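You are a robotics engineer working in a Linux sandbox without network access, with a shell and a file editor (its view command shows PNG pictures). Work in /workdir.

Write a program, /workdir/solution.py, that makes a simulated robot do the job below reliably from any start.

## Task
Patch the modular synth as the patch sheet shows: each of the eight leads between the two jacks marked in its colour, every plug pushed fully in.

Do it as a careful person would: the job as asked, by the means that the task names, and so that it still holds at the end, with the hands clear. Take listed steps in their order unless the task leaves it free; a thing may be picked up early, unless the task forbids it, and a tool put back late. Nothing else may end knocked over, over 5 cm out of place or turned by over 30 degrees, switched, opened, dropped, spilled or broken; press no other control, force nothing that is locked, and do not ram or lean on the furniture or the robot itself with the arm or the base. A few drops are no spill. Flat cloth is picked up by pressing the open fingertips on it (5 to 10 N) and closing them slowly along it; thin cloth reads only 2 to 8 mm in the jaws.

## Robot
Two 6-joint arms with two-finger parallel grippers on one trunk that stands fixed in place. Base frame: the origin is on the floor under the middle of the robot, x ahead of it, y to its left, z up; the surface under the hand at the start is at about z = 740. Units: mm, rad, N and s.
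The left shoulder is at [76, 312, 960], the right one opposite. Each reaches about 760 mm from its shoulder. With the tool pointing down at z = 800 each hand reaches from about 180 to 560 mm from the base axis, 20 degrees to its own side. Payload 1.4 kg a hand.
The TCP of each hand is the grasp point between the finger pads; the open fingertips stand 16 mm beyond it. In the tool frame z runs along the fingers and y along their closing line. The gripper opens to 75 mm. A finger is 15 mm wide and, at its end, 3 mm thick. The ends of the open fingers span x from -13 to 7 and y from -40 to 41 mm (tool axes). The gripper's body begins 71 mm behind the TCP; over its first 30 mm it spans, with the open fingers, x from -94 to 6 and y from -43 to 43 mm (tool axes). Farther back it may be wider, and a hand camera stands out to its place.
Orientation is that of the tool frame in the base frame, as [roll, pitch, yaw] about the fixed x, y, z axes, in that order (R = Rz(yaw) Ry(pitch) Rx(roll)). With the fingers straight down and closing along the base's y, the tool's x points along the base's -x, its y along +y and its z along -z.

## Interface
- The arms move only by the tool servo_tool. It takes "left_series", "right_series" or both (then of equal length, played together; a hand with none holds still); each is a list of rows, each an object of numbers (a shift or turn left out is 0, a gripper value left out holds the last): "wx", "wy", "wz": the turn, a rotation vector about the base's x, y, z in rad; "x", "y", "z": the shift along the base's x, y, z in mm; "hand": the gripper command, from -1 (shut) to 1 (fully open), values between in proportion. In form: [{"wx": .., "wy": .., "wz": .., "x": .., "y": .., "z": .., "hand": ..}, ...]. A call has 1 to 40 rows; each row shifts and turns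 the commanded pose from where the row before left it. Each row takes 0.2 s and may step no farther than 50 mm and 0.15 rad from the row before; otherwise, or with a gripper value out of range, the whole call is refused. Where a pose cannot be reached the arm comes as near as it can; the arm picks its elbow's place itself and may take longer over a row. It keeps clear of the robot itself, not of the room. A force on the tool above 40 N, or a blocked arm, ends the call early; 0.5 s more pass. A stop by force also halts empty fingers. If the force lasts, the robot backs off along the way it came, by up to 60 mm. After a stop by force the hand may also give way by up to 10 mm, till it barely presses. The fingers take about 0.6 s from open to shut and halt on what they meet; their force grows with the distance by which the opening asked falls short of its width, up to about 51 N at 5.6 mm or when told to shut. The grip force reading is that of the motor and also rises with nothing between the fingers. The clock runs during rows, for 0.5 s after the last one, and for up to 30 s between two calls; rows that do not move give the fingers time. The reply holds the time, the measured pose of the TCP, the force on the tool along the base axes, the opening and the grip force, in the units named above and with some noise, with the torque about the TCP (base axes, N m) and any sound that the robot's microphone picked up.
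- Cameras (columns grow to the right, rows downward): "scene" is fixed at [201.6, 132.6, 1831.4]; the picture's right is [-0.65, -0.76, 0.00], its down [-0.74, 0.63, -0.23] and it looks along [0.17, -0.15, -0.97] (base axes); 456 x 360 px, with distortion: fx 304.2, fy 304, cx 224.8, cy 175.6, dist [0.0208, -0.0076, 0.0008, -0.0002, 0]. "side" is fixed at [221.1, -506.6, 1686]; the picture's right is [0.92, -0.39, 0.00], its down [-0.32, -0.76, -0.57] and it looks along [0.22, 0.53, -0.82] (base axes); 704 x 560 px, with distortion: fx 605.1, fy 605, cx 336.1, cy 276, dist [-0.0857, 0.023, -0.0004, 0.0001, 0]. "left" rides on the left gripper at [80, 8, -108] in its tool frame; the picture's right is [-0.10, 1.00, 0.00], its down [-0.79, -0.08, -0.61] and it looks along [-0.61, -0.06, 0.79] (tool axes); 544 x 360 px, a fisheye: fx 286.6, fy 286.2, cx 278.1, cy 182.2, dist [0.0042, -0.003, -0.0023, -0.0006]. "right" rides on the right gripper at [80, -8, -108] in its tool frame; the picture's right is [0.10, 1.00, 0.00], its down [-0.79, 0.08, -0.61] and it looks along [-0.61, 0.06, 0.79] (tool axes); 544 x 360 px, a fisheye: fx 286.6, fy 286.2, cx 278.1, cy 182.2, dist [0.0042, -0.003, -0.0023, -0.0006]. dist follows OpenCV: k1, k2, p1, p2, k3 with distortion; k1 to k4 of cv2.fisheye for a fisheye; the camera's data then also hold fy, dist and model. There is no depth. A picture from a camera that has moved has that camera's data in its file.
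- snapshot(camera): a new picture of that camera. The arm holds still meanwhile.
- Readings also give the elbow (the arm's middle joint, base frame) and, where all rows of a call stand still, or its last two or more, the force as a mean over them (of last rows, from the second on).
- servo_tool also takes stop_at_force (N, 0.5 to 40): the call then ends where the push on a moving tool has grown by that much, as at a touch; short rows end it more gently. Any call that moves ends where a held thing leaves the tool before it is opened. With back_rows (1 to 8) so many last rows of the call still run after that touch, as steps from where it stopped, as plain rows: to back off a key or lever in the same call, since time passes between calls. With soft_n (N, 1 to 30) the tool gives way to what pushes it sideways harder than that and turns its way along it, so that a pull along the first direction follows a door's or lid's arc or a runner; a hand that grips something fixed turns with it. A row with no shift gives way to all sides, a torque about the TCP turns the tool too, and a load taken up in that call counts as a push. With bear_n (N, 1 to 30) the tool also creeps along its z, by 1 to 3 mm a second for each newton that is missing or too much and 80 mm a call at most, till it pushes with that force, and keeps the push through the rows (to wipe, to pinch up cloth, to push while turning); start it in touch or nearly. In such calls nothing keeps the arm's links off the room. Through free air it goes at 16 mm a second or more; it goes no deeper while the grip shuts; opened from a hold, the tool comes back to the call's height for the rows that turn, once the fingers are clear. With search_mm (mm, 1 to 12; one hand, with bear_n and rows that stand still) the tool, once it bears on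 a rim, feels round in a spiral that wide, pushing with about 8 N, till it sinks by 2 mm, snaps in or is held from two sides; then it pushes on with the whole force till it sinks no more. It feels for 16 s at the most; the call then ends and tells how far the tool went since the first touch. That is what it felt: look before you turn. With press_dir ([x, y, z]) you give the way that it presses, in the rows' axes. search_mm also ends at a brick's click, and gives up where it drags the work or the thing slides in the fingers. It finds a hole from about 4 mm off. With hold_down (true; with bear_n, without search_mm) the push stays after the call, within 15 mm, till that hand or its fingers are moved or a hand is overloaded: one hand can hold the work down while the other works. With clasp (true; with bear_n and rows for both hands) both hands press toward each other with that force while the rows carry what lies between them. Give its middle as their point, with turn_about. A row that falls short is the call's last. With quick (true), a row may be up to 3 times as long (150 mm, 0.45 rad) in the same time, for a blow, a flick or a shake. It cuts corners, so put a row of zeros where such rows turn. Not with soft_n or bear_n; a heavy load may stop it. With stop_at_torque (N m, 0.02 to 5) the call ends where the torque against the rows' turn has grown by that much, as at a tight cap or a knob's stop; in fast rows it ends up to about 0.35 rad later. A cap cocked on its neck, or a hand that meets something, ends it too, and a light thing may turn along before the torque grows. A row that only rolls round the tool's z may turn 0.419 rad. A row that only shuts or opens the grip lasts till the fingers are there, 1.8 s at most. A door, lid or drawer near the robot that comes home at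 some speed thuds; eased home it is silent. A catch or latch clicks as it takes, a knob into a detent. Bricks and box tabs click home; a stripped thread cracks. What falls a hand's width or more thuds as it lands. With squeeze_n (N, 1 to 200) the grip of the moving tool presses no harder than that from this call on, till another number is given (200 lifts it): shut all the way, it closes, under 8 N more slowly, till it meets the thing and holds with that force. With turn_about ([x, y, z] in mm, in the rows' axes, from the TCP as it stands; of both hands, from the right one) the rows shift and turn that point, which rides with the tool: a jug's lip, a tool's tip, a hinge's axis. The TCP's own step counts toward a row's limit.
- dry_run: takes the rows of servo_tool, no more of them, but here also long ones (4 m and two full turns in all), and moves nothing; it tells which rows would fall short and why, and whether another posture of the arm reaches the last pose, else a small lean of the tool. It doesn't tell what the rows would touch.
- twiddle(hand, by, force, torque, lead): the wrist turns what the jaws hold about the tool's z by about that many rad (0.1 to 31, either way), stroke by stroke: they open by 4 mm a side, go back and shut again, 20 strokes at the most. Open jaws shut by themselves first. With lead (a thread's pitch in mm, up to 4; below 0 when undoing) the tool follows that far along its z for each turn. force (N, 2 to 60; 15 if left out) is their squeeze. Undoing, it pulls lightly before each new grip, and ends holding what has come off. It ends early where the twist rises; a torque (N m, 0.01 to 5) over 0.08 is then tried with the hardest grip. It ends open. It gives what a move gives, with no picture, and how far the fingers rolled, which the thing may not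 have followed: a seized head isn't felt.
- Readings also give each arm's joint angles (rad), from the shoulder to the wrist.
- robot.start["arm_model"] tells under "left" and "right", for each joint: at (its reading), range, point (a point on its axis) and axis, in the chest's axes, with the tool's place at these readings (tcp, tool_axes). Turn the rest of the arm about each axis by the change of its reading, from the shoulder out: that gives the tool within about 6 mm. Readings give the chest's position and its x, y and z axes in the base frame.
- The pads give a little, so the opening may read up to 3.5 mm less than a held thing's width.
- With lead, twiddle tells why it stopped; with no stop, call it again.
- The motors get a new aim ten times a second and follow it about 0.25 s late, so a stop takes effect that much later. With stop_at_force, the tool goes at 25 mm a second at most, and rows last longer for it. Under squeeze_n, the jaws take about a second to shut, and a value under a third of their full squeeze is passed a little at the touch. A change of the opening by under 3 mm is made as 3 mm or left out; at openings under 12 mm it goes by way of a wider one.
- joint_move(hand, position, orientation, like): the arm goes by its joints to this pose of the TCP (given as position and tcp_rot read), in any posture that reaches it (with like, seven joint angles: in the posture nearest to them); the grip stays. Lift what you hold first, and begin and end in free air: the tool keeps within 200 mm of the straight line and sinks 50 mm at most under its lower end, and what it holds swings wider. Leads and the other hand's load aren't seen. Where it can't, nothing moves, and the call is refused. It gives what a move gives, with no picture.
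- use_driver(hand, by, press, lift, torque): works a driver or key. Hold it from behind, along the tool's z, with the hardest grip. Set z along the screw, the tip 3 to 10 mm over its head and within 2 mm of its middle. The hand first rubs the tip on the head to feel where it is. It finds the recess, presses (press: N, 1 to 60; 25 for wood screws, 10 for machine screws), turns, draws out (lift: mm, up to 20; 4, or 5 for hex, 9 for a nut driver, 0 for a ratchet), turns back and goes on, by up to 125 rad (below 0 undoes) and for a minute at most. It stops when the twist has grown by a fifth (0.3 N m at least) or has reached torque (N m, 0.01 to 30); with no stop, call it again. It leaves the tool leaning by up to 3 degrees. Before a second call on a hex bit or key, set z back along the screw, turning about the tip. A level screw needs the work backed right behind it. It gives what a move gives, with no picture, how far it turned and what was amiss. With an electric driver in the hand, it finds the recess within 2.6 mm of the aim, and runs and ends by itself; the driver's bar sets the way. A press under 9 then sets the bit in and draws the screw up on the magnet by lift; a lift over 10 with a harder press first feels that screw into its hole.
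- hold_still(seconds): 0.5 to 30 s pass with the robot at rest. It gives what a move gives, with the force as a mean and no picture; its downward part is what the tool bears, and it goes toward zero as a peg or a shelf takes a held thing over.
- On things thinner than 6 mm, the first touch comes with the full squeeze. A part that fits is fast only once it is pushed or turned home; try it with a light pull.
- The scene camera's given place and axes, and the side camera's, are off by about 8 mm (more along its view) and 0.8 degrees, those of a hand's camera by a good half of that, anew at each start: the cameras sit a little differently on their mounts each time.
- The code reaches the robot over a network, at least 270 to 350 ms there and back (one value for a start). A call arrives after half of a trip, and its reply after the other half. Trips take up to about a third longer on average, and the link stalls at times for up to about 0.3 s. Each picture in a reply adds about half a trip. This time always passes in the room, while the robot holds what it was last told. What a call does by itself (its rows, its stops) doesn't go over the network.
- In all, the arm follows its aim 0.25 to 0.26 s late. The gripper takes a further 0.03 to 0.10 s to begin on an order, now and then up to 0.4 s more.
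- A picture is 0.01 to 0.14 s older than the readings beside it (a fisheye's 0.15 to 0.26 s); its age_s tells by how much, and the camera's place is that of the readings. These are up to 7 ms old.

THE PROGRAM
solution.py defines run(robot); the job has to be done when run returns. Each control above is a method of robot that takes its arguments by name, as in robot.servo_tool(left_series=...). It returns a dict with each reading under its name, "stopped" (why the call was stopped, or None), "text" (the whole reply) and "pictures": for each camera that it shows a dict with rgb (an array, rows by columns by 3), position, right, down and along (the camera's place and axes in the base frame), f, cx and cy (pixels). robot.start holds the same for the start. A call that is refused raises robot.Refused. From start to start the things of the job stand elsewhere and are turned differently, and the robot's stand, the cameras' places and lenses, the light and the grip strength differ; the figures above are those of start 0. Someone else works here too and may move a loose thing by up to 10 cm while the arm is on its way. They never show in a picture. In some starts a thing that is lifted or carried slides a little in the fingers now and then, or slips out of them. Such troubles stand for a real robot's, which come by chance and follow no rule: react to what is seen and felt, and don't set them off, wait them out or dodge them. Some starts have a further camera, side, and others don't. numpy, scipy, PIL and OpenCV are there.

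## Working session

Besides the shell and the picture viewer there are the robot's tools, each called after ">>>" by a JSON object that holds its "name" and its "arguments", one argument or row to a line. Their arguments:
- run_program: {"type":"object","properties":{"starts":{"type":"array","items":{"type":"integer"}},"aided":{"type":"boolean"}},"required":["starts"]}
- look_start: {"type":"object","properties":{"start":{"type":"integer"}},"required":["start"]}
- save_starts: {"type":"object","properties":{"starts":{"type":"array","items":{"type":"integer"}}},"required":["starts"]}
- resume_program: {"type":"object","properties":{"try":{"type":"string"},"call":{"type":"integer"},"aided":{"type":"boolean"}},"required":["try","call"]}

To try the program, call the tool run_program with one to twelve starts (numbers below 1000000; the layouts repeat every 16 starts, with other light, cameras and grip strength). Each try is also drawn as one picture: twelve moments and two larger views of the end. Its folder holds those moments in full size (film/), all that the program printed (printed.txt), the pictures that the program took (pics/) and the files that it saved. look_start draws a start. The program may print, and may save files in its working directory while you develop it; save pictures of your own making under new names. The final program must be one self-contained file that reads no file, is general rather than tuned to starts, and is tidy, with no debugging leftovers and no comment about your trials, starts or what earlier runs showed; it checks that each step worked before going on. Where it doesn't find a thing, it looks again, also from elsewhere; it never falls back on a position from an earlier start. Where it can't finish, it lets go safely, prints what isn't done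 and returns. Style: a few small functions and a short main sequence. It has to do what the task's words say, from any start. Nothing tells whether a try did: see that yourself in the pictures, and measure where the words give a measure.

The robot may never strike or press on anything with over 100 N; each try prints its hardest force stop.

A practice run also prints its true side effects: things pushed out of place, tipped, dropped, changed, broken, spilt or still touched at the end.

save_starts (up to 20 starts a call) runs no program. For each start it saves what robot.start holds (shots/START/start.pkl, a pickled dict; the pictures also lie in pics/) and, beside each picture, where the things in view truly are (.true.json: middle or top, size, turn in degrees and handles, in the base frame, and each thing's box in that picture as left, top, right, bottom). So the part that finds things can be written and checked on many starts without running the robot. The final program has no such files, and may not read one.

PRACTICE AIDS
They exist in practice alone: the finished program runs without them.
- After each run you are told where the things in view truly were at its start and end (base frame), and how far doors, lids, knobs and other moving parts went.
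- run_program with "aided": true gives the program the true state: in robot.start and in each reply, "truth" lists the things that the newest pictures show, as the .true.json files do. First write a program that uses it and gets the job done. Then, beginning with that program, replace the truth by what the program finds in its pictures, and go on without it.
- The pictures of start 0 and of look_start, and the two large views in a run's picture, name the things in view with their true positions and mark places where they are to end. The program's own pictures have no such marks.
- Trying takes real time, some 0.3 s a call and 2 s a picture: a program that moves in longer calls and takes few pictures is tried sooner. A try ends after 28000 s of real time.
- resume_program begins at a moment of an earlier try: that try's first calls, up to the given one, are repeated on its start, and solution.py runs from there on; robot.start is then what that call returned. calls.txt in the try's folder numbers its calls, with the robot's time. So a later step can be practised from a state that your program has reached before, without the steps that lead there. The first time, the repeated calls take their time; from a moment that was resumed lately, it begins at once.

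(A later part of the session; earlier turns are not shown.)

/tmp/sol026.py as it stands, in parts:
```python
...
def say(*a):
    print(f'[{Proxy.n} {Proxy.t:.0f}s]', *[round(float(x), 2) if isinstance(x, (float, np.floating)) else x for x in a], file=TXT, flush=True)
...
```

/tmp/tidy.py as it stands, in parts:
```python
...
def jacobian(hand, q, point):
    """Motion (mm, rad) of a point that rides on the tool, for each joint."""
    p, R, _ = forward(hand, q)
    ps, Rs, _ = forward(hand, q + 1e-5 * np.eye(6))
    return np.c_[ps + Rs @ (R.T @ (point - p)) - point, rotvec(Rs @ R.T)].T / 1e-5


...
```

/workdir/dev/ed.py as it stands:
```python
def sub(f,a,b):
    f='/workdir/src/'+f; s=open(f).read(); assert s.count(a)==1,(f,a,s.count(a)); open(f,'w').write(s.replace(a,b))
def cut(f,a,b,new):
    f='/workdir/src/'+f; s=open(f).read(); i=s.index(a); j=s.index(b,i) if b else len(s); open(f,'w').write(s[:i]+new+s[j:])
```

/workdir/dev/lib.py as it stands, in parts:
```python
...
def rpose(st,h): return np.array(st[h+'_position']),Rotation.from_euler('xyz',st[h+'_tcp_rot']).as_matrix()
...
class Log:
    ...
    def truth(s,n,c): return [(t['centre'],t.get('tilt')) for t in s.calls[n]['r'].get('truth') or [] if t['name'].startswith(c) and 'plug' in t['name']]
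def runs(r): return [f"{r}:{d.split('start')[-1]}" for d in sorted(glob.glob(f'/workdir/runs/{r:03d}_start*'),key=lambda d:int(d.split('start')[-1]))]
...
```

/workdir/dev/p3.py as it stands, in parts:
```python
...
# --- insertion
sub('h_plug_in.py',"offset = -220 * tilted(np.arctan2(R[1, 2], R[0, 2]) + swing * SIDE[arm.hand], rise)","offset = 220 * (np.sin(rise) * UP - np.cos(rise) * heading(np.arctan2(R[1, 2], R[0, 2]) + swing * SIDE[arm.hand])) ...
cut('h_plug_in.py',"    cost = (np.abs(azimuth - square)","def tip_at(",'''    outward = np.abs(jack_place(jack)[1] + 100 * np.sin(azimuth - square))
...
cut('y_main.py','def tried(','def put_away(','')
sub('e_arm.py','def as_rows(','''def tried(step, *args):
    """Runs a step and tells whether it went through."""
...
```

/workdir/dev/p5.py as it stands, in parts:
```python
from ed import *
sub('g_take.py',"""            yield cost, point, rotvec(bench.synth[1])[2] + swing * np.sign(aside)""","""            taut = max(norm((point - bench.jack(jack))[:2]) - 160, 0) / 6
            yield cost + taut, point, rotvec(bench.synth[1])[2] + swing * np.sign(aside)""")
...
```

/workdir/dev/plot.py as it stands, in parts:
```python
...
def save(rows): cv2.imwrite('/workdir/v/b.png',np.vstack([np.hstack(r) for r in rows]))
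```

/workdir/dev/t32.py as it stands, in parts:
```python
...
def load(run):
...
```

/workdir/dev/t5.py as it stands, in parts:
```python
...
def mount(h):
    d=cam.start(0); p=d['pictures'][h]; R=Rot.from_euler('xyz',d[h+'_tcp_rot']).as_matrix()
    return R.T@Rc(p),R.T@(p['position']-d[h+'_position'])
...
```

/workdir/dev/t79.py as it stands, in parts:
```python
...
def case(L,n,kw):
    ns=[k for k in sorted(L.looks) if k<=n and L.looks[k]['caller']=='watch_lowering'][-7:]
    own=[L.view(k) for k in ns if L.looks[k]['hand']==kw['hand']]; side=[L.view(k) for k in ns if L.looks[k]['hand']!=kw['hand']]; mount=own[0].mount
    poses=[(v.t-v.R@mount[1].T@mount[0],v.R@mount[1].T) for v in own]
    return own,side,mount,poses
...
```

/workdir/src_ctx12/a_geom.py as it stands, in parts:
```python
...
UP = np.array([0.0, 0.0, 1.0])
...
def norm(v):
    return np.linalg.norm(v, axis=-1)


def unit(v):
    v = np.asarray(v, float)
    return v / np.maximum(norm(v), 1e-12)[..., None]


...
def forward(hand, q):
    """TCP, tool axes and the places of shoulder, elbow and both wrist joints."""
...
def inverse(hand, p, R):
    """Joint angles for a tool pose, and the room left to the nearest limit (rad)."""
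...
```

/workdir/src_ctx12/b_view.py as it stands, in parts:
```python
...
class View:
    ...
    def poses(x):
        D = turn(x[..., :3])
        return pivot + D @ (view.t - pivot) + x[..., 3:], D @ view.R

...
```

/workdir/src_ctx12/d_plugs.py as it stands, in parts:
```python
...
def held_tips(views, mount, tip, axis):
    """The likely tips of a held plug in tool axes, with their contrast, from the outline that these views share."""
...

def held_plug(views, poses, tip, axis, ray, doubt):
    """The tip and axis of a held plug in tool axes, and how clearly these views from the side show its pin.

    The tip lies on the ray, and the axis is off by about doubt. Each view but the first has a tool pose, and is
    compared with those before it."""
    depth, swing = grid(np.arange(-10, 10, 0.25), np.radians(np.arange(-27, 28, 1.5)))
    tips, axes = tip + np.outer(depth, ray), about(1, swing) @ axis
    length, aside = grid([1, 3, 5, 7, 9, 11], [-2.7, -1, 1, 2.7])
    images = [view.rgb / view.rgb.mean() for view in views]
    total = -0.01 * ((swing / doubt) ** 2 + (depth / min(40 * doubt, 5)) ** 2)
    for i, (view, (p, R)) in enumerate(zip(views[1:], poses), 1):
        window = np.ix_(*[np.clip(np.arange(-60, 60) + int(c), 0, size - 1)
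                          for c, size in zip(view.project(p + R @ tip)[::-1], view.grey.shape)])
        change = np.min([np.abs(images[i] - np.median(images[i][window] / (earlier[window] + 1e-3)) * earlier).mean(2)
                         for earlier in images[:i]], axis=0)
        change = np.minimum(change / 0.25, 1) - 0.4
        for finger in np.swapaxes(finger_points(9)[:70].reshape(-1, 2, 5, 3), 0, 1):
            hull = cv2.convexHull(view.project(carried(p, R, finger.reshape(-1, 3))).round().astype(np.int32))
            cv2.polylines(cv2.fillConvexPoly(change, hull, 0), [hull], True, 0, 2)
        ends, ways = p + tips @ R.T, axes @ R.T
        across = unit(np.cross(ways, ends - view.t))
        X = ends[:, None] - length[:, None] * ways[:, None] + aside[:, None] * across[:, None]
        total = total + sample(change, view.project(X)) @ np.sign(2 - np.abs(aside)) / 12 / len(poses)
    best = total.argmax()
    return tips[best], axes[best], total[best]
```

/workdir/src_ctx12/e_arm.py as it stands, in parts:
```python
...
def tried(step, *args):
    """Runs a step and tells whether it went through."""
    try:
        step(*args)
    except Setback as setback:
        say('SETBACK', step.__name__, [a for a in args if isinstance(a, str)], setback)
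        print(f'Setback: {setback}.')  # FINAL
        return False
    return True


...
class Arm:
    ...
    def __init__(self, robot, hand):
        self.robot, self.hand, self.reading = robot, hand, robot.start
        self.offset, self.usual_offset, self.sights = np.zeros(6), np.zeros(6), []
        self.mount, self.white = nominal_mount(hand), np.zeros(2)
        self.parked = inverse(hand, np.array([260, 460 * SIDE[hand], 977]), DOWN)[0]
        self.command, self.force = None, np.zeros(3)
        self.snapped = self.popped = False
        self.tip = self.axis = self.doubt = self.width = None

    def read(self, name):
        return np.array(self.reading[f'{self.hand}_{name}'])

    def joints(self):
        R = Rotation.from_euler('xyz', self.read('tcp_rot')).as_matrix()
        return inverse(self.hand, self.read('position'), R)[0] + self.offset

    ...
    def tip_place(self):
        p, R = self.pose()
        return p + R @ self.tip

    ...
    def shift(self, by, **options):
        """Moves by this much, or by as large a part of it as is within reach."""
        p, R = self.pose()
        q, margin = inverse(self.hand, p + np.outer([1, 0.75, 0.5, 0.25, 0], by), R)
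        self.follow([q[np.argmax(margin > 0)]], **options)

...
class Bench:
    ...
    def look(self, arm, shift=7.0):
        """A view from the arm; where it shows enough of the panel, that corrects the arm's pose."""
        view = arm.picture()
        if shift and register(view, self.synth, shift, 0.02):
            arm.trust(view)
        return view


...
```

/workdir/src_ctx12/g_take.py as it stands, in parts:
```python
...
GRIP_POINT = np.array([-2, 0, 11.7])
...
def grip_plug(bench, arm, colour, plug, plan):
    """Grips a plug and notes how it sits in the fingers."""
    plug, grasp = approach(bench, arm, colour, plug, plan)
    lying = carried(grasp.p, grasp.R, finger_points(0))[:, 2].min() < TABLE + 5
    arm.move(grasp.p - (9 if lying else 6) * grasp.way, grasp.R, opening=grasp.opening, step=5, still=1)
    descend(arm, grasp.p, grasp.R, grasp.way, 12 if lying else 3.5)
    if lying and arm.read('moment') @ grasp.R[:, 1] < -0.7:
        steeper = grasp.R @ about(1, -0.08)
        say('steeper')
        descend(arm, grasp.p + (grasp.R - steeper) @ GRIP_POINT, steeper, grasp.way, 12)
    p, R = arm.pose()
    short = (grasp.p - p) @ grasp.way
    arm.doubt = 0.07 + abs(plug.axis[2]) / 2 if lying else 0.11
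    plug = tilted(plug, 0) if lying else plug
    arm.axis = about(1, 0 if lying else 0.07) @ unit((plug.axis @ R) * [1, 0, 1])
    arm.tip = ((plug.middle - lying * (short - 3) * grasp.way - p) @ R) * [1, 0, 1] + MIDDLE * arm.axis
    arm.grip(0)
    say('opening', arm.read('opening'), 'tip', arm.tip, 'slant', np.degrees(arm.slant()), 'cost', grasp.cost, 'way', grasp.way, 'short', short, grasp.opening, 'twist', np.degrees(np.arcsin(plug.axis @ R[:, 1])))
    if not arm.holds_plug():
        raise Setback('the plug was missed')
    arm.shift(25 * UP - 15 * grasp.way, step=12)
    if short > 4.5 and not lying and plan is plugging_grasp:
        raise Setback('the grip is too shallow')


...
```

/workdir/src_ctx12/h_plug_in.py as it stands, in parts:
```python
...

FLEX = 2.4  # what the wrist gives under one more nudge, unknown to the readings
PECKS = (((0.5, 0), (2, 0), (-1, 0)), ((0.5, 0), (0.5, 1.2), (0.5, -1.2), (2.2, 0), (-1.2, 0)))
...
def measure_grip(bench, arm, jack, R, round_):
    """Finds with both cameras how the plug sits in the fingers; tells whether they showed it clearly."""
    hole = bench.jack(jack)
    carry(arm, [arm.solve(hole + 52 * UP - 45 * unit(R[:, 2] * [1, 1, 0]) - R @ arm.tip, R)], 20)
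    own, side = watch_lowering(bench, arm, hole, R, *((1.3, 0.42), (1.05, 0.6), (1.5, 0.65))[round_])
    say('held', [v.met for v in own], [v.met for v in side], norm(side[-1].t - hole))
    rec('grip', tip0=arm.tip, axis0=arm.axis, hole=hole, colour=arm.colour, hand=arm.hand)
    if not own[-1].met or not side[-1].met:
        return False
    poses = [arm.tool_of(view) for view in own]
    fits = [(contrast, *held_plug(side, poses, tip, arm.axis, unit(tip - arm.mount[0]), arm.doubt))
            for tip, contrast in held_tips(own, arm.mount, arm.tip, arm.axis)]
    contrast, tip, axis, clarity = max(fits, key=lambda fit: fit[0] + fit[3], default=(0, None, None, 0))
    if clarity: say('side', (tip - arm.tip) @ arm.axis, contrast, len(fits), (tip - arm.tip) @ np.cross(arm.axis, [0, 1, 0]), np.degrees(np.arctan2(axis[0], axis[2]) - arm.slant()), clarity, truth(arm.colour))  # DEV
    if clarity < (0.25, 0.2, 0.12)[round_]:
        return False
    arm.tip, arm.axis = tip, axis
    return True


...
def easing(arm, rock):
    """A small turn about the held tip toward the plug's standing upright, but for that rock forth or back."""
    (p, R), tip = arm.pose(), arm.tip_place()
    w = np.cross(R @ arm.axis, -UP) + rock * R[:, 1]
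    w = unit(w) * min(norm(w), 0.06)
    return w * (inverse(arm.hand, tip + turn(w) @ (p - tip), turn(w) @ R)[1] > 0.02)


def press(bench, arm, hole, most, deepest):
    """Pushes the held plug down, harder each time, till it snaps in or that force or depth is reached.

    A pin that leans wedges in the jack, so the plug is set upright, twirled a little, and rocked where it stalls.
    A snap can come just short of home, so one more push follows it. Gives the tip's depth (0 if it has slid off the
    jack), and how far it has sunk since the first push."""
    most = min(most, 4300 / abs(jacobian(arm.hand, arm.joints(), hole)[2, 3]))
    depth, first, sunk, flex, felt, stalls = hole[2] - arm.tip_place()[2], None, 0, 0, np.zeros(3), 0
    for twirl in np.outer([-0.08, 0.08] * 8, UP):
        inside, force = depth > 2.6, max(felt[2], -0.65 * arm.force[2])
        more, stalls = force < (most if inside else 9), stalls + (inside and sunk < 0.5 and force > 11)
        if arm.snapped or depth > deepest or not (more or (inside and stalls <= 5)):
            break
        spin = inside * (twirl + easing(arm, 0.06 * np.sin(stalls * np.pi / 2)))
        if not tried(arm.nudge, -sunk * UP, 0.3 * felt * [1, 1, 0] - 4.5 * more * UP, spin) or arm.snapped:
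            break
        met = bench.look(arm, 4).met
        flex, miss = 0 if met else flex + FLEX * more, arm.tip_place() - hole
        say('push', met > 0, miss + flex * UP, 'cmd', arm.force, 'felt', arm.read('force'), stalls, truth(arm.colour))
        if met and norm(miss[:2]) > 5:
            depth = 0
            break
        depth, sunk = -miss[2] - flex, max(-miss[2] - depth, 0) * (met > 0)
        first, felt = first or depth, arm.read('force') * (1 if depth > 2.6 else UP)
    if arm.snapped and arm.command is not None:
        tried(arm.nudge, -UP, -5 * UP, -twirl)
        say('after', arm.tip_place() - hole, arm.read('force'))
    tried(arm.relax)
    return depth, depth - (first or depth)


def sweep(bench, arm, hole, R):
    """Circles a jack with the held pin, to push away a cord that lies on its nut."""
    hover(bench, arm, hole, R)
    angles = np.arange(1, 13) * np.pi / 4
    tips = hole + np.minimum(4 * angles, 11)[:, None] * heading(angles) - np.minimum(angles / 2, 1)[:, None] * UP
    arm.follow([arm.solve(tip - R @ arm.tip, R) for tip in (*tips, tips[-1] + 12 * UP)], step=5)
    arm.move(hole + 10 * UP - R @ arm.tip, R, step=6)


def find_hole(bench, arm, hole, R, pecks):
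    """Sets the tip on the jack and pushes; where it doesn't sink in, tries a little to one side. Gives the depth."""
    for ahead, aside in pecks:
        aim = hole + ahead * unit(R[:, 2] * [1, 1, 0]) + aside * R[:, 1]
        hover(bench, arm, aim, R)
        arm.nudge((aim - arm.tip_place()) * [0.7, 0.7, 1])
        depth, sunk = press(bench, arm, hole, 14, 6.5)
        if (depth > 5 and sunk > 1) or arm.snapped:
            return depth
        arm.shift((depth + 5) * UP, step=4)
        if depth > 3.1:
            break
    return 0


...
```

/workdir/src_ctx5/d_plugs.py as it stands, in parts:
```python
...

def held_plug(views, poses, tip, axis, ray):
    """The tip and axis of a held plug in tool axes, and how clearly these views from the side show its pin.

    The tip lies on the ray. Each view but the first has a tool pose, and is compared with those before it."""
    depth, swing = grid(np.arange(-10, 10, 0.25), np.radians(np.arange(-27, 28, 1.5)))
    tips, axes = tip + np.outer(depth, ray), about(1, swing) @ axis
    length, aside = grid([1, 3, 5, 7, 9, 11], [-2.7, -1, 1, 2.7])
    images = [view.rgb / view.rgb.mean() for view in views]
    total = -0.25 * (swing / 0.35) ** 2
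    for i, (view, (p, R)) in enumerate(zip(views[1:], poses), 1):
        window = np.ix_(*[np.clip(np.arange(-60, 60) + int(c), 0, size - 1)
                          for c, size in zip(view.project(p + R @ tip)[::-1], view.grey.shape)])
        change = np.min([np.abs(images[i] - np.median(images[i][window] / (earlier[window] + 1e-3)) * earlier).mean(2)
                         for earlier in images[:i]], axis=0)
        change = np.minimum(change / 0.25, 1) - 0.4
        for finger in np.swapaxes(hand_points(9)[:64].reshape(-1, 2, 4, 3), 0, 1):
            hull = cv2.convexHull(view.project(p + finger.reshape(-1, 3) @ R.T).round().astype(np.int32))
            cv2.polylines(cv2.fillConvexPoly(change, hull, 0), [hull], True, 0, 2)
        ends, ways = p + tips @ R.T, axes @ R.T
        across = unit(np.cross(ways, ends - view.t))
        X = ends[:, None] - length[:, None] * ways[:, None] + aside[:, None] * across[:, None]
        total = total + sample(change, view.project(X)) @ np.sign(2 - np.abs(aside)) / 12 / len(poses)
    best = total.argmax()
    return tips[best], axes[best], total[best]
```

```bash
cd /workdir/dev; cat > t102.py <<'E'
# priors for held_plug against the true tilt
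from lib import *
from t79 import case
import inspect,re
src=open('../src/d_plugs.py').read()
src=src[src.index('def held_plug'):].replace('def held_plug','def raw_plug').replace("total = -0.01 * ((swing / doubt) ** 2 + (depth / min(40 * doubt, 5)) ** 2)","total = 0 * swing").replace("best = total.argmax()\n    return tips[best], axes[best], total[best]","return tips,axes,total,swing,depth")
exec(src)
out=[]
for r in runs(21)+runs(24)+runs(25)+runs(26)+['32:30']:
    L=Log(r)
    for k,n,kw in L.recs:
        if k!='grip': continue
        try: own,side,mount,poses=case(L,n,kw)
        except Exception as e: continue
        if len(own)!=3 or len(side)!=4 or not own[-1].met or not side[-1].met: continue
        tr=[t for t in L.truth(n,kw['colour']) if norm(np.array(t[0])-kw['hole']-38*UP)<25]
        if not tr: continue
        fits=[(c,)+raw_plug(side,poses,tip,kw['axis0'],unit(tip-mount[0]),0.07) for tip,c in held_tips(own,mount,kw['tip0'],kw['axis0'])]
        out.append(dict(r=r,n=n,c=kw['colour'],fits=fits,R=poses[-1][1],p=poses[-1][0],truth=tr[0],hole=kw['hole']))
pickle.dump(out,open('/tmp/g.pk','wb')); print(len(out))
E
time python t102.py
```

```text
134
real	0m37.176s
user	0m34.184s
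sys	0m2.706s
```

```bash
cd /workdir/dev; cat > t103.py <<'E'
from lib import *
out=pickle.load(open('/tmp/g.pk','rb'))
P={'gauss.07':lambda s,d:-0.01*((s/.07)**2+(d/2.8)**2),'gauss.11':lambda s,d:-0.01*((s/.11)**2+(d/4.4)**2),'gauss.2':lambda s,d:-0.01*((s/.2)**2+(d/5)**2),
 'cauchy.07':lambda s,d:-0.02*np.log(1+(s/.07)**2+(d/2.8)**2),'cauchy.1':lambda s,d:-0.03*np.log(1+(s/.1)**2+(d/4)**2),'none':lambda s,d:0*s}
res={}
for name,f in P.items():
    E=[]
    for o in out:
        best=None
        for c,tips,axes,total,sw,dp in o['fits']:
            t=total+f(sw,dp); i=t.argmax()
            if best is None or c+t[i]>best[0]: best=(c+t[i],tips[i],axes[i],t[i],np.degrees(sw[i]),dp[i])
        if best is None: E.append((0,0,0,0,0,0)); continue
        a=o['R']@best[2]; tilt=np.degrees(np.arccos(-a[2])); mid=o['p']+o['R']@(best[1]-23*best[2])
        E.append((tilt-o['truth'][1],best[3],best[4],best[5],o['truth'][1],(mid-o['truth'][0])[2]))
    E=np.array(E); res[name]=E; ok=E[:,1]>.25
    print(f"{name:10s} n={ok.sum()} rms={np.sqrt((E[ok,0]**2).mean()):.2f} mean={E[ok,0].mean():.2f} >5:{(np.abs(E[ok,0])>5).sum()} >8:{(np.abs(E[ok,0])>8).sum()} zsd={E[ok,5].std():.2f}")
for i,o in enumerate(out):
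    if any(abs(res[k][i,0])>5 for k in P): print(o['r'],o['n'],o['c'],o['truth'][1],' | '.join(f"{res[k][i,0]:.0f} {res[k][i,1]:.2f} {res[k][i,2]:.0f} {res[k][i,3]:.1f}" for k in ('gauss.07','gauss.11','cauchy.07','none')))
E
python t103.py
```

```text
gauss.07   n=126 rms=2.53 mean=-0.42 >5:10 >8:1 zsd=0.60
gauss.11   n=127 rms=2.27 mean=0.04 >5:5 >8:1 zsd=0.59
gauss.2    n=129 rms=2.64 mean=0.77 >5:7 >8:2 zsd=0.61
cauchy.07  n=128 rms=2.45 mean=0.19 >5:8 >8:3 zsd=0.62
cauchy.1   n=127 rms=2.36 mean=0.05 >5:7 >8:2 zsd=0.62
none       n=129 rms=2.96 mean=1.15 >5:10 >8:4 zsd=0.62
24:1 693 orange 5 5 0.25 7 9.8 | 5 0.34 7 9.8 | 5 0.35 7 9.8 | 6 0.41 9 9.8
24:1 759 orange 10 -7 0.39 -4 5.2 | -1 0.43 -10 6.0 | 0 0.43 -12 6.2 | 2 0.48 -14 6.2
24:4 645 blue 17 -6 0.48 -10 3.0 | -6 0.53 -10 3.0 | 1 0.54 -18 4.2 | 1 0.60 -18 4.2
24:7 771 blue 0 5 0.26 3 -3.2 | 5 0.27 3 -3.2 | 5 0.26 3 -3.2 | 8 0.28 6 -3.5
24:7 1576 blue 4 2 0.22 4 6.2 | 2 0.26 4 6.2 | 3 0.25 6 6.2 | 6 0.29 9 6.0
24:10 553 green 1 2 0.21 3 -4.0 | 2 0.23 3 -4.0 | 2 0.21 3 -4.0 | 24 0.24 -26 0.5
25:1 302 yellow 1 6 0.27 4 8.2 | 7 0.33 6 8.0 | 9 0.32 7 8.0 | 9 0.37 7 8.0
25:5 349 yellow 8 -6 0.55 0 1.8 | -6 0.55 0 1.8 | -6 0.54 0 1.8 | -6 0.55 0 1.8
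25:5 606 orange 8 -4 0.12 2 -0.8 | -3 0.12 3 -1.0 | -6 0.12 0 -0.8 | 14 0.17 20 -2.5
25:5 620 orange 8 1 0.46 7 -1.8 | 4 0.50 10 -2.0 | 10 0.49 16 -2.2 | 12 0.55 18 -2.5
25:5 951 orange 9 -6 0.38 3 1.2 | -3 0.39 6 1.0 | -3 0.37 6 1.0 | -2 0.40 7 0.8
25:5 1088 green 7 -5 0.50 0 2.2 | -5 0.50 0 2.2 | -5 0.50 0 2.2 | -5 0.51 0 2.2
25:7 818 blue 3 -3 0.08 -2 9.0 | 3 0.15 -7 9.2 | 6 0.15 -10 9.5 | 7 0.22 -12 9.8
26:16 222 yellow 1 0 0.16 0 3.0 | 1 0.16 2 3.0 | 0 0.15 0 3.0 | 25 0.18 26 2.0
26:18 200 yellow 0 3 0.39 -3 1.2 | 3 0.39 -3 1.2 | 3 0.38 -3 1.2 | 9 0.40 -9 2.0
26:18 647 blue 13 -5 0.55 6 -6.0 | -2 0.59 9 -6.2 | -2 0.58 9 -6.2 | -2 0.63 9 -6.2
32:30 180 blue 18 -11 0.40 4 -6.2 | -8 0.45 7 -6.5 | -7 0.44 9 -6.8 | -1 0.50 15 -7.5
32:30 243 blue 17 -5 0.19 6 -0.5 | -2 0.21 9 -0.8 | 4 0.26 -27 -0.2 | 4 0.33 -27 -0.2
32:30 257 blue 18 -6 0.28 6 -1.2 | -3 0.30 9 -1.5 | 9 0.29 21 -2.2 | 9 0.36 21 -2.2
32:30 387 blue 16 -6 0.18 7 -7.2 | -3 0.25 10 -7.5 | 6 0.28 20 -8.2 | 6 0.35 20 -8.2
32:30 431 blue 11 -6 0.38 3 -3.2 | -4 0.39 4 -3.5 | -6 0.38 3 -3.2 | -3 0.41 6 -3.8
```

```bash
cd /workdir/dev; sed -i "s/truth=tr\[0\],hole=kw\['hole'\]/truth=tr[0],hole=kw['hole'],tip0=kw['tip0'],axis0=kw['axis0']/" t102.py; python t102.py; cat > t103.py <<'E'
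from lib import *
out=pickle.load(open('/tmp/g.pk','rb'))
def mk(s1,s2,a,mode):
    def f(s,d,tips,axes,o):
        if mode==0: return -0.01*(((s-a*d)/s1)**2+(d/s2)**2)
        off=np.cross(tips-GRIP_POINT,axes)[:,1]
        return -0.01*((s/s1)**2+(d/s2)**2+((off-mode)/a)**2)
    return f
P={(s1,s2,a,0):mk(s1,s2,a,0) for s1 in (.07,.09,.11) for s2 in (4.4,7) for a in (0,-.01,-.02,-.03)}
P.update({(s1,s2,a,m):mk(s1,s2,a,m) for s1 in (.11,.15) for s2 in (5,) for a in (2,3,5) for m in (-2,.01,2)})
for name,f in P.items():
    E=[]
    for o in out:
        best=None
        for c,tips,axes,total,sw,dp in o['fits']:
            t=total+f(sw,dp,tips,axes,o); i=t.argmax()
            if best is None or c+t[i]>best[0]: best=(c+t[i],tips[i],axes[i],t[i],np.degrees(sw[i]),dp[i])
        if best is None: E.append((0,0,0,0,0,0,0)); continue
        a=o['R']@best[2]; tilt=np.degrees(np.arccos(-a[2])); mid=o['p']+o['R']@(best[1]-23*best[2])
        E.append((tilt-o['truth'][1],best[3],best[4],best[5],o['truth'][1],(mid-o['truth'][0])[2],np.cross(best[1]-GRIP_POINT,best[2])[1]))
    E=np.array(E); ok=E[:,1]>.25
    print(f"{str(name):24s} n={ok.sum()} rms={np.sqrt((E[ok,0]**2).mean()):.2f} mean={E[ok,0].mean():.2f} >5:{(np.abs(E[ok,0])>5).sum()} >8:{(np.abs(E[ok,0])>8).sum()} zsd={E[ok,5].std():.2f} off {E[ok,6].mean():.1f}±{E[ok,6].std():.1f}")
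E
python t103.py
```

```text
134
(0.07, 4.4, 0, 0)        n=127 rms=2.48 mean=-0.41 >5:10 >8:1 zsd=0.60 off 1.1±3.7
(0.07, 4.4, -0.01, 0)    n=127 rms=2.25 mean=-0.34 >5:6 >8:1 zsd=0.60 off 1.0±3.6
(0.07, 4.4, -0.02, 0)    n=126 rms=2.27 mean=-0.14 >5:7 >8:0 zsd=0.59 off 0.9±3.6
(0.07, 4.4, -0.03, 0)    n=125 rms=2.15 mean=0.10 >5:5 >8:0 zsd=0.58 off 0.8±3.6
(0.07, 7, 0, 0)          n=127 rms=2.44 mean=-0.39 >5:9 >8:1 zsd=0.60 off 1.1±3.7
(0.07, 7, -0.01, 0)      n=128 rms=2.26 mean=-0.36 >5:6 >8:1 zsd=0.60 off 1.0±3.7
(0.07, 7, -0.02, 0)      n=127 rms=2.22 mean=-0.09 >5:7 >8:0 zsd=0.58 off 0.9±3.6
(0.07, 7, -0.03, 0)      n=125 rms=2.12 mean=0.11 >5:4 >8:0 zsd=0.59 off 0.8±3.6
(0.09, 4.4, 0, 0)        n=127 rms=2.31 mean=-0.17 >5:7 >8:1 zsd=0.59 off 1.1±3.8
(0.09, 4.4, -0.01, 0)    n=127 rms=2.15 mean=-0.10 >5:4 >8:0 zsd=0.60 off 1.0±3.7
(0.09, 4.4, -0.02, 0)    n=126 rms=2.11 mean=0.17 >5:4 >8:0 zsd=0.58 off 0.9±3.6
(0.09, 4.4, -0.03, 0)    n=125 rms=2.09 mean=0.32 >5:3 >8:0 zsd=0.59 off 0.9±3.7
(0.09, 7, 0, 0)          n=128 rms=2.34 mean=-0.21 >5:7 >8:1 zsd=0.60 off 1.1±3.7
(0.09, 7, -0.01, 0)      n=128 rms=2.24 mean=-0.06 >5:5 >8:0 zsd=0.60 off 1.1±3.7
(0.09, 7, -0.02, 0)      n=128 rms=2.07 mean=0.26 >5:3 >8:0 zsd=0.59 off 1.0±3.7
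(0.09, 7, -0.03, 0)      n=126 rms=2.08 mean=0.33 >5:3 >8:0 zsd=0.59 off 0.8±3.7
(0.11, 4.4, 0, 0)        n=127 rms=2.27 mean=0.04 >5:5 >8:1 zsd=0.59 off 1.1±3.8
(0.11, 4.4, -0.01, 0)    n=127 rms=2.22 mean=0.12 >5:5 >8:0 zsd=0.60 off 1.0±3.7
(0.11, 4.4, -0.02, 0)    n=127 rms=2.07 mean=0.33 >5:3 >8:0 zsd=0.60 off 1.0±3.7
(0.11, 4.4, -0.03, 0)    n=126 rms=2.16 mean=0.46 >5:4 >8:0 zsd=0.60 off 0.9±3.7
(0.11, 7, 0, 0)          n=128 rms=2.22 mean=0.03 >5:5 >8:0 zsd=0.59 off 1.1±3.8
(0.11, 7, -0.01, 0)      n=128 rms=2.20 mean=0.14 >5:5 >8:0 zsd=0.59 off 1.1±3.7
(0.11, 7, -0.02, 0)      n=128 rms=2.10 mean=0.32 >5:3 >8:0 zsd=0.60 off 1.0±3.7
(0.11, 7, -0.03, 0)      n=126 rms=2.19 mean=0.47 >5:5 >8:0 zsd=0.60 off 0.9±3.7
(0.11, 5, 2, -2)         n=121 rms=2.82 mean=0.09 >5:11 >8:2 zsd=0.60 off 0.3±3.0
(0.11, 5, 2, 0.01)       n=124 rms=2.58 mean=-0.21 >5:9 >8:0 zsd=0.60 off 0.8±3.0
(0.11, 5, 2, 2)          n=124 rms=2.53 mean=0.08 >5:9 >8:0 zsd=0.60 off 1.3±3.0
(0.11, 5, 3, -2)         n=124 rms=2.49 mean=-0.12 >5:9 >8:1 zsd=0.59 off 0.6±3.3
(0.11, 5, 3, 0.01)       n=126 rms=2.31 mean=-0.10 >5:6 >8:0 zsd=0.60 off 0.9±3.4
(0.11, 5, 3, 2)          n=126 rms=2.35 mean=-0.13 >5:8 >8:0 zsd=0.60 off 1.2±3.4
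(0.11, 5, 5, -2)         n=126 rms=2.37 mean=-0.15 >5:6 >8:1 zsd=0.61 off 0.9±3.6
(0.11, 5, 5, 0.01)       n=127 rms=2.28 mean=-0.11 >5:7 >8:0 zsd=0.60 off 1.0±3.6
(0.11, 5, 5, 2)          n=127 rms=2.25 mean=-0.03 >5:6 >8:0 zsd=0.60 off 1.1±3.6
(0.15, 5, 2, -2)         n=122 rms=2.95 mean=0.27 >5:12 >8:2 zsd=0.64 off 0.2±3.0
(0.15, 5, 2, 0.01)       n=124 rms=2.60 mean=-0.10 >5:9 >8:1 zsd=0.60 off 0.7±3.0
(0.15, 5, 2, 2)          n=124 rms=2.59 mean=0.33 >5:8 >8:1 zsd=0.60 off 1.3±3.0
(0.15, 5, 3, -2)         n=125 rms=2.43 mean=0.05 >5:8 >8:1 zsd=0.62 off 0.6±3.4
(0.15, 5, 3, 0.01)       n=126 rms=2.33 mean=0.14 >5:6 >8:0 zsd=0.60 off 0.9±3.4
(0.15, 5, 3, 2)          n=126 rms=2.28 mean=0.08 >5:7 >8:0 zsd=0.60 off 1.2±3.4
(0.15, 5, 5, -2)         n=126 rms=2.28 mean=0.16 >5:6 >8:0 zsd=0.62 off 0.9±3.6
(0.15, 5, 5, 0.01)       n=127 rms=2.28 mean=0.11 >5:5 >8:0 zsd=0.60 off 1.0±3.6
(0.15, 5, 5, 2)          n=127 rms=2.30 mean=0.25 >5:5 >8:0 zsd=0.60 off 1.1±3.7
```

```bash
cd /workdir/dev; cat > t104.py <<'E'
# unseen flex of the tip per push, against the change of the felt force
from lib import *
D=[]
for r in runs(30)+runs(29)[:4]+['32:30']:
    L=Log(r); tip=np.array([17,0,28.])
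    for n,l in L.looks.items():
        if l['caller']!='press' or not l['met'] or n-2 not in L.looks or not L.looks[n-2]['met'] or L.looks[n-2]['caller']!='press': continue
        h=l['hand']; f=L.calls[n-1]['r'][h+'_force'][2]; f0=L.calls[n-3]['r'][h+'_force'][2]
        a=l['state']['arms'][h]; o0=L.looks[n-2]['state']['arms'][h]['offset']
        p,R=rpose(L.calls[n-1]['r'],h); q=inverse(h,p,R)[0]
        t=[(lambda p,R,_:p+R@tip)(*forward(h,q+o)) for o in (o0,a['offset'])]
        D.append((r.startswith('32'),f0,f-f0,(t[1]-t[0])[2]))
D=np.array(D,float); np.save('/tmp/D.npy',D)
for name,S in (('old',D[D[:,0]==0]),('new',D[D[:,0]==1])):
    for a,b in ((-9,6),(6,12),(12,18),(18,40)):
        s=S[(S[:,1]>=a)&(S[:,1]<b)]
        if len(s)<4: continue
        A=np.c_[s[:,2],np.ones(len(s))]; c=np.linalg.lstsq(A,s[:,3],rcond=None)[0]
        print(name,a,b,len(s),'flex',s[:,3].mean().round(2),s[:,3].std().round(2),'df',s[:,2].mean().round(2),'fit',c,(s[:,3]-A@c).std().round(2))
E
python t104.py
```

```text
old -9 6 657 flex 1.51 0.58 df 3.84 fit [0.02 1.42] 0.58
old 6 12 519 flex 1.44 0.79 df 4.29 fit [0.13 0.87] 0.72
old 12 18 239 flex 1.54 0.99 df 4.02 fit [0.24 0.57] 0.89
old 18 40 333 flex 2.33 1.01 df 2.66 fit [-0.24  2.97] 0.92
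new -9 6 11 flex 1.85 0.5 df 4.88 fit [-0.02  1.94] 0.5
new 6 12 13 flex 1.65 0.61 df 2.81 fit [0.02 1.59] 0.61
new 18 40 4 flex 1.83 1.03 df 2.57 fit [-0.32  2.65] 0.74
```

```bash
cd /workdir/dev; python - <<'E'
from ed import *
sub('d_plugs.py','def held_plug(views, poses, tip, axis, ray, doubt):','def held_plug(views, poses, tip, axis, ray):')
sub('d_plugs.py','''    The tip lies on the ray, and the axis is off by about doubt. Each view but the first has a tool pose, and is
    compared with those before it."""''','''    The tip lies on the ray, and the plug has most likely turned about the fingers' ends. Each view but the first has
    a tool pose, and is compared with those before it."""''')
sub('d_plugs.py','total = -0.01 * ((swing / doubt) ** 2 + (depth / min(40 * doubt, 5)) ** 2)','total = -(swing + 0.02 * depth) ** 2 - (depth / 60) ** 2')
sub('h_plug_in.py','unit(tip - arm.mount[0]), arm.doubt))','unit(tip - arm.mount[0])))')
sub('g_take.py','    arm.doubt = 0.07 + abs(plug.axis[2]) / 2 if lying else 0.11\n','')
sub('e_arm.py','self.tip = self.axis = self.doubt = self.width = None','self.tip = self.axis = self.width = None')
sub('h_plug_in.py','FLEX = 2.4  # what the wrist gives under one more nudge, unknown to the readings','FLEX = 1.6  # what the wrist gives under one more nudge, unknown to the readings\nINSIDE = 2.4  # a tip that is deeper than this cannot be resting on the nut or the panel')
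cut('h_plug_in.py','def press(bench','def sweep(','''def press(bench, arm, hole, most, deepest):
    """Pushes the held plug down, harder each time, till it snaps in or that force or depth is reached.

    A pin that leans wedges in the jack, so the plug is set upright, twirled a little, and rocked where it stalls.
    A snap can come just short of home, so one more push follows it. Gives the tip's depth (0 if it has slid off the
    jack), and whether it has sunk in so far that the plug will stand."""
    most = min(most, 4300 / abs(jacobian(arm.hand, arm.joints(), hole)[2, 3]))
    depth, first, sunk, flex, felt, stalls, met = hole[2] - arm.tip_place()[2], None, 0, 0, np.zeros(3), 0, True
    for twirl in np.outer([-0.08, 0.08] * 8, UP):
        inside, force = depth > INSIDE, max(felt[2], -0.65 * arm.force[2])
        more, stalls = force < (most if inside else 9), stalls + (inside and sunk < 0.5 and force > 11)
        if arm.snapped or depth > deepest or not (more or (inside and stalls <= 5)):
            break
        spin = inside * (twirl + easing(arm, 0.06 * np.sin(stalls * np.pi / 2)))
        if not tried(arm.nudge, -sunk * UP, 0.3 * felt * [1, 1, 0] - 4.5 * more * UP, spin) or arm.snapped:
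            break
        met = bench.look(arm, 4).met
        flex, miss = 0 if met else flex + FLEX * more, arm.tip_place() - hole
        say('push', met > 0, miss + flex * UP, 'cmd', arm.force, 'felt', arm.read('force'), stalls, truth(arm.colour))
        if met and norm(miss[:2]) > 5:
            depth = 0
            break
        depth, sunk = (-miss[2], max(-miss[2] - depth, 0)) if met else (max(depth, -miss[2] - flex), 0)
        first, felt = first or depth, arm.read('force') * (1 if depth > INSIDE else UP)
    if arm.snapped and arm.command is not None:
        tried(arm.nudge, -UP, -5 * UP, -twirl)
        say('after', arm.tip_place() - hole, arm.read('force'))
    tried(arm.relax)
    return depth, arm.snapped or depth > max(5 if met else 3.6, (first or depth) + 1)


''')
sub('h_plug_in.py','''        depth, sunk = press(bench, arm, hole, 14, 6.5)
        if (depth > 5 and sunk > 1) or arm.snapped:
            return depth
        arm.shift((depth + 5) * UP, step=4)
        if depth > 3.1:
            break''','''        depth, stands = press(bench, arm, hole, 14, 6.5)
        if stands:
            return depth
        arm.shift((2 * max(depth, 0) + 7) * UP, step=4)
        if depth > INSIDE + 0.5:
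            break''')
E
grep -n "doubt" ../src/*.py; sed -n '/^def press(/,/^def sweep/p' ../src/h_plug_in.py | head -8; cd ..; dev/mk.sh dev/x0.py; cat dev/x0.py; python dev/fin.py /tmp/tidy.py; python -m pyflakes /tmp/tidy.py
```

```text
../src/d_plugs.py:85:        doubt = 0.02 * np.maximum(sunk, 0) if len(sights) > 1 else 0.015 * (1 - axes @ axis) / lean ** 2
../src/d_plugs.py:86:        return plug_score(sights, middles, axes) - doubt
def press(bench, arm, hole, most, deepest):
    """Pushes the held plug down, harder each time, till it snaps in or that force or depth is reached.

    A pin that leans wedges in the jack, so the plug is set upright, twirled a little, and rocked where it stalls.
    A snap can come just short of home, so one more push follows it. Gives the tip's depth (0 if it has slid off the
    jack), and whether it has sunk in so far that the plug will stand."""
    most = min(most, 4300 / abs(jacobian(arm.hand, arm.joints(), hole)[2, 3]))
    depth, first, sunk, flex, felt, stalls, met = hole[2] - arm.tip_place()[2], None, 0, 0, np.zeros(3), 0, True
CALLS = 3400
1773 lines
python3.13: No module named pyflakes
```

```bash
cd /workdir/dev; python - <<'E'
from ed import *
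sub('e_arm.py','''    except Setback as setback:
        say(''','''    except (Setback, ValueError) as setback:
        say(''')
E
cd ..; dev/mk.sh dev/x0.py; python dev/fin.py /tmp/tidy.py; cd dev; timeout 500 python replay.py /tmp/tidy.py 27:29 110 2>&1 | tail -5; cd ..; cp -r src src_ctx13
```

```text
1773 lines
Setback: the plug is no longer there.
Setback: the plug is no longer there.
replayed 110 16.056950330734253
```

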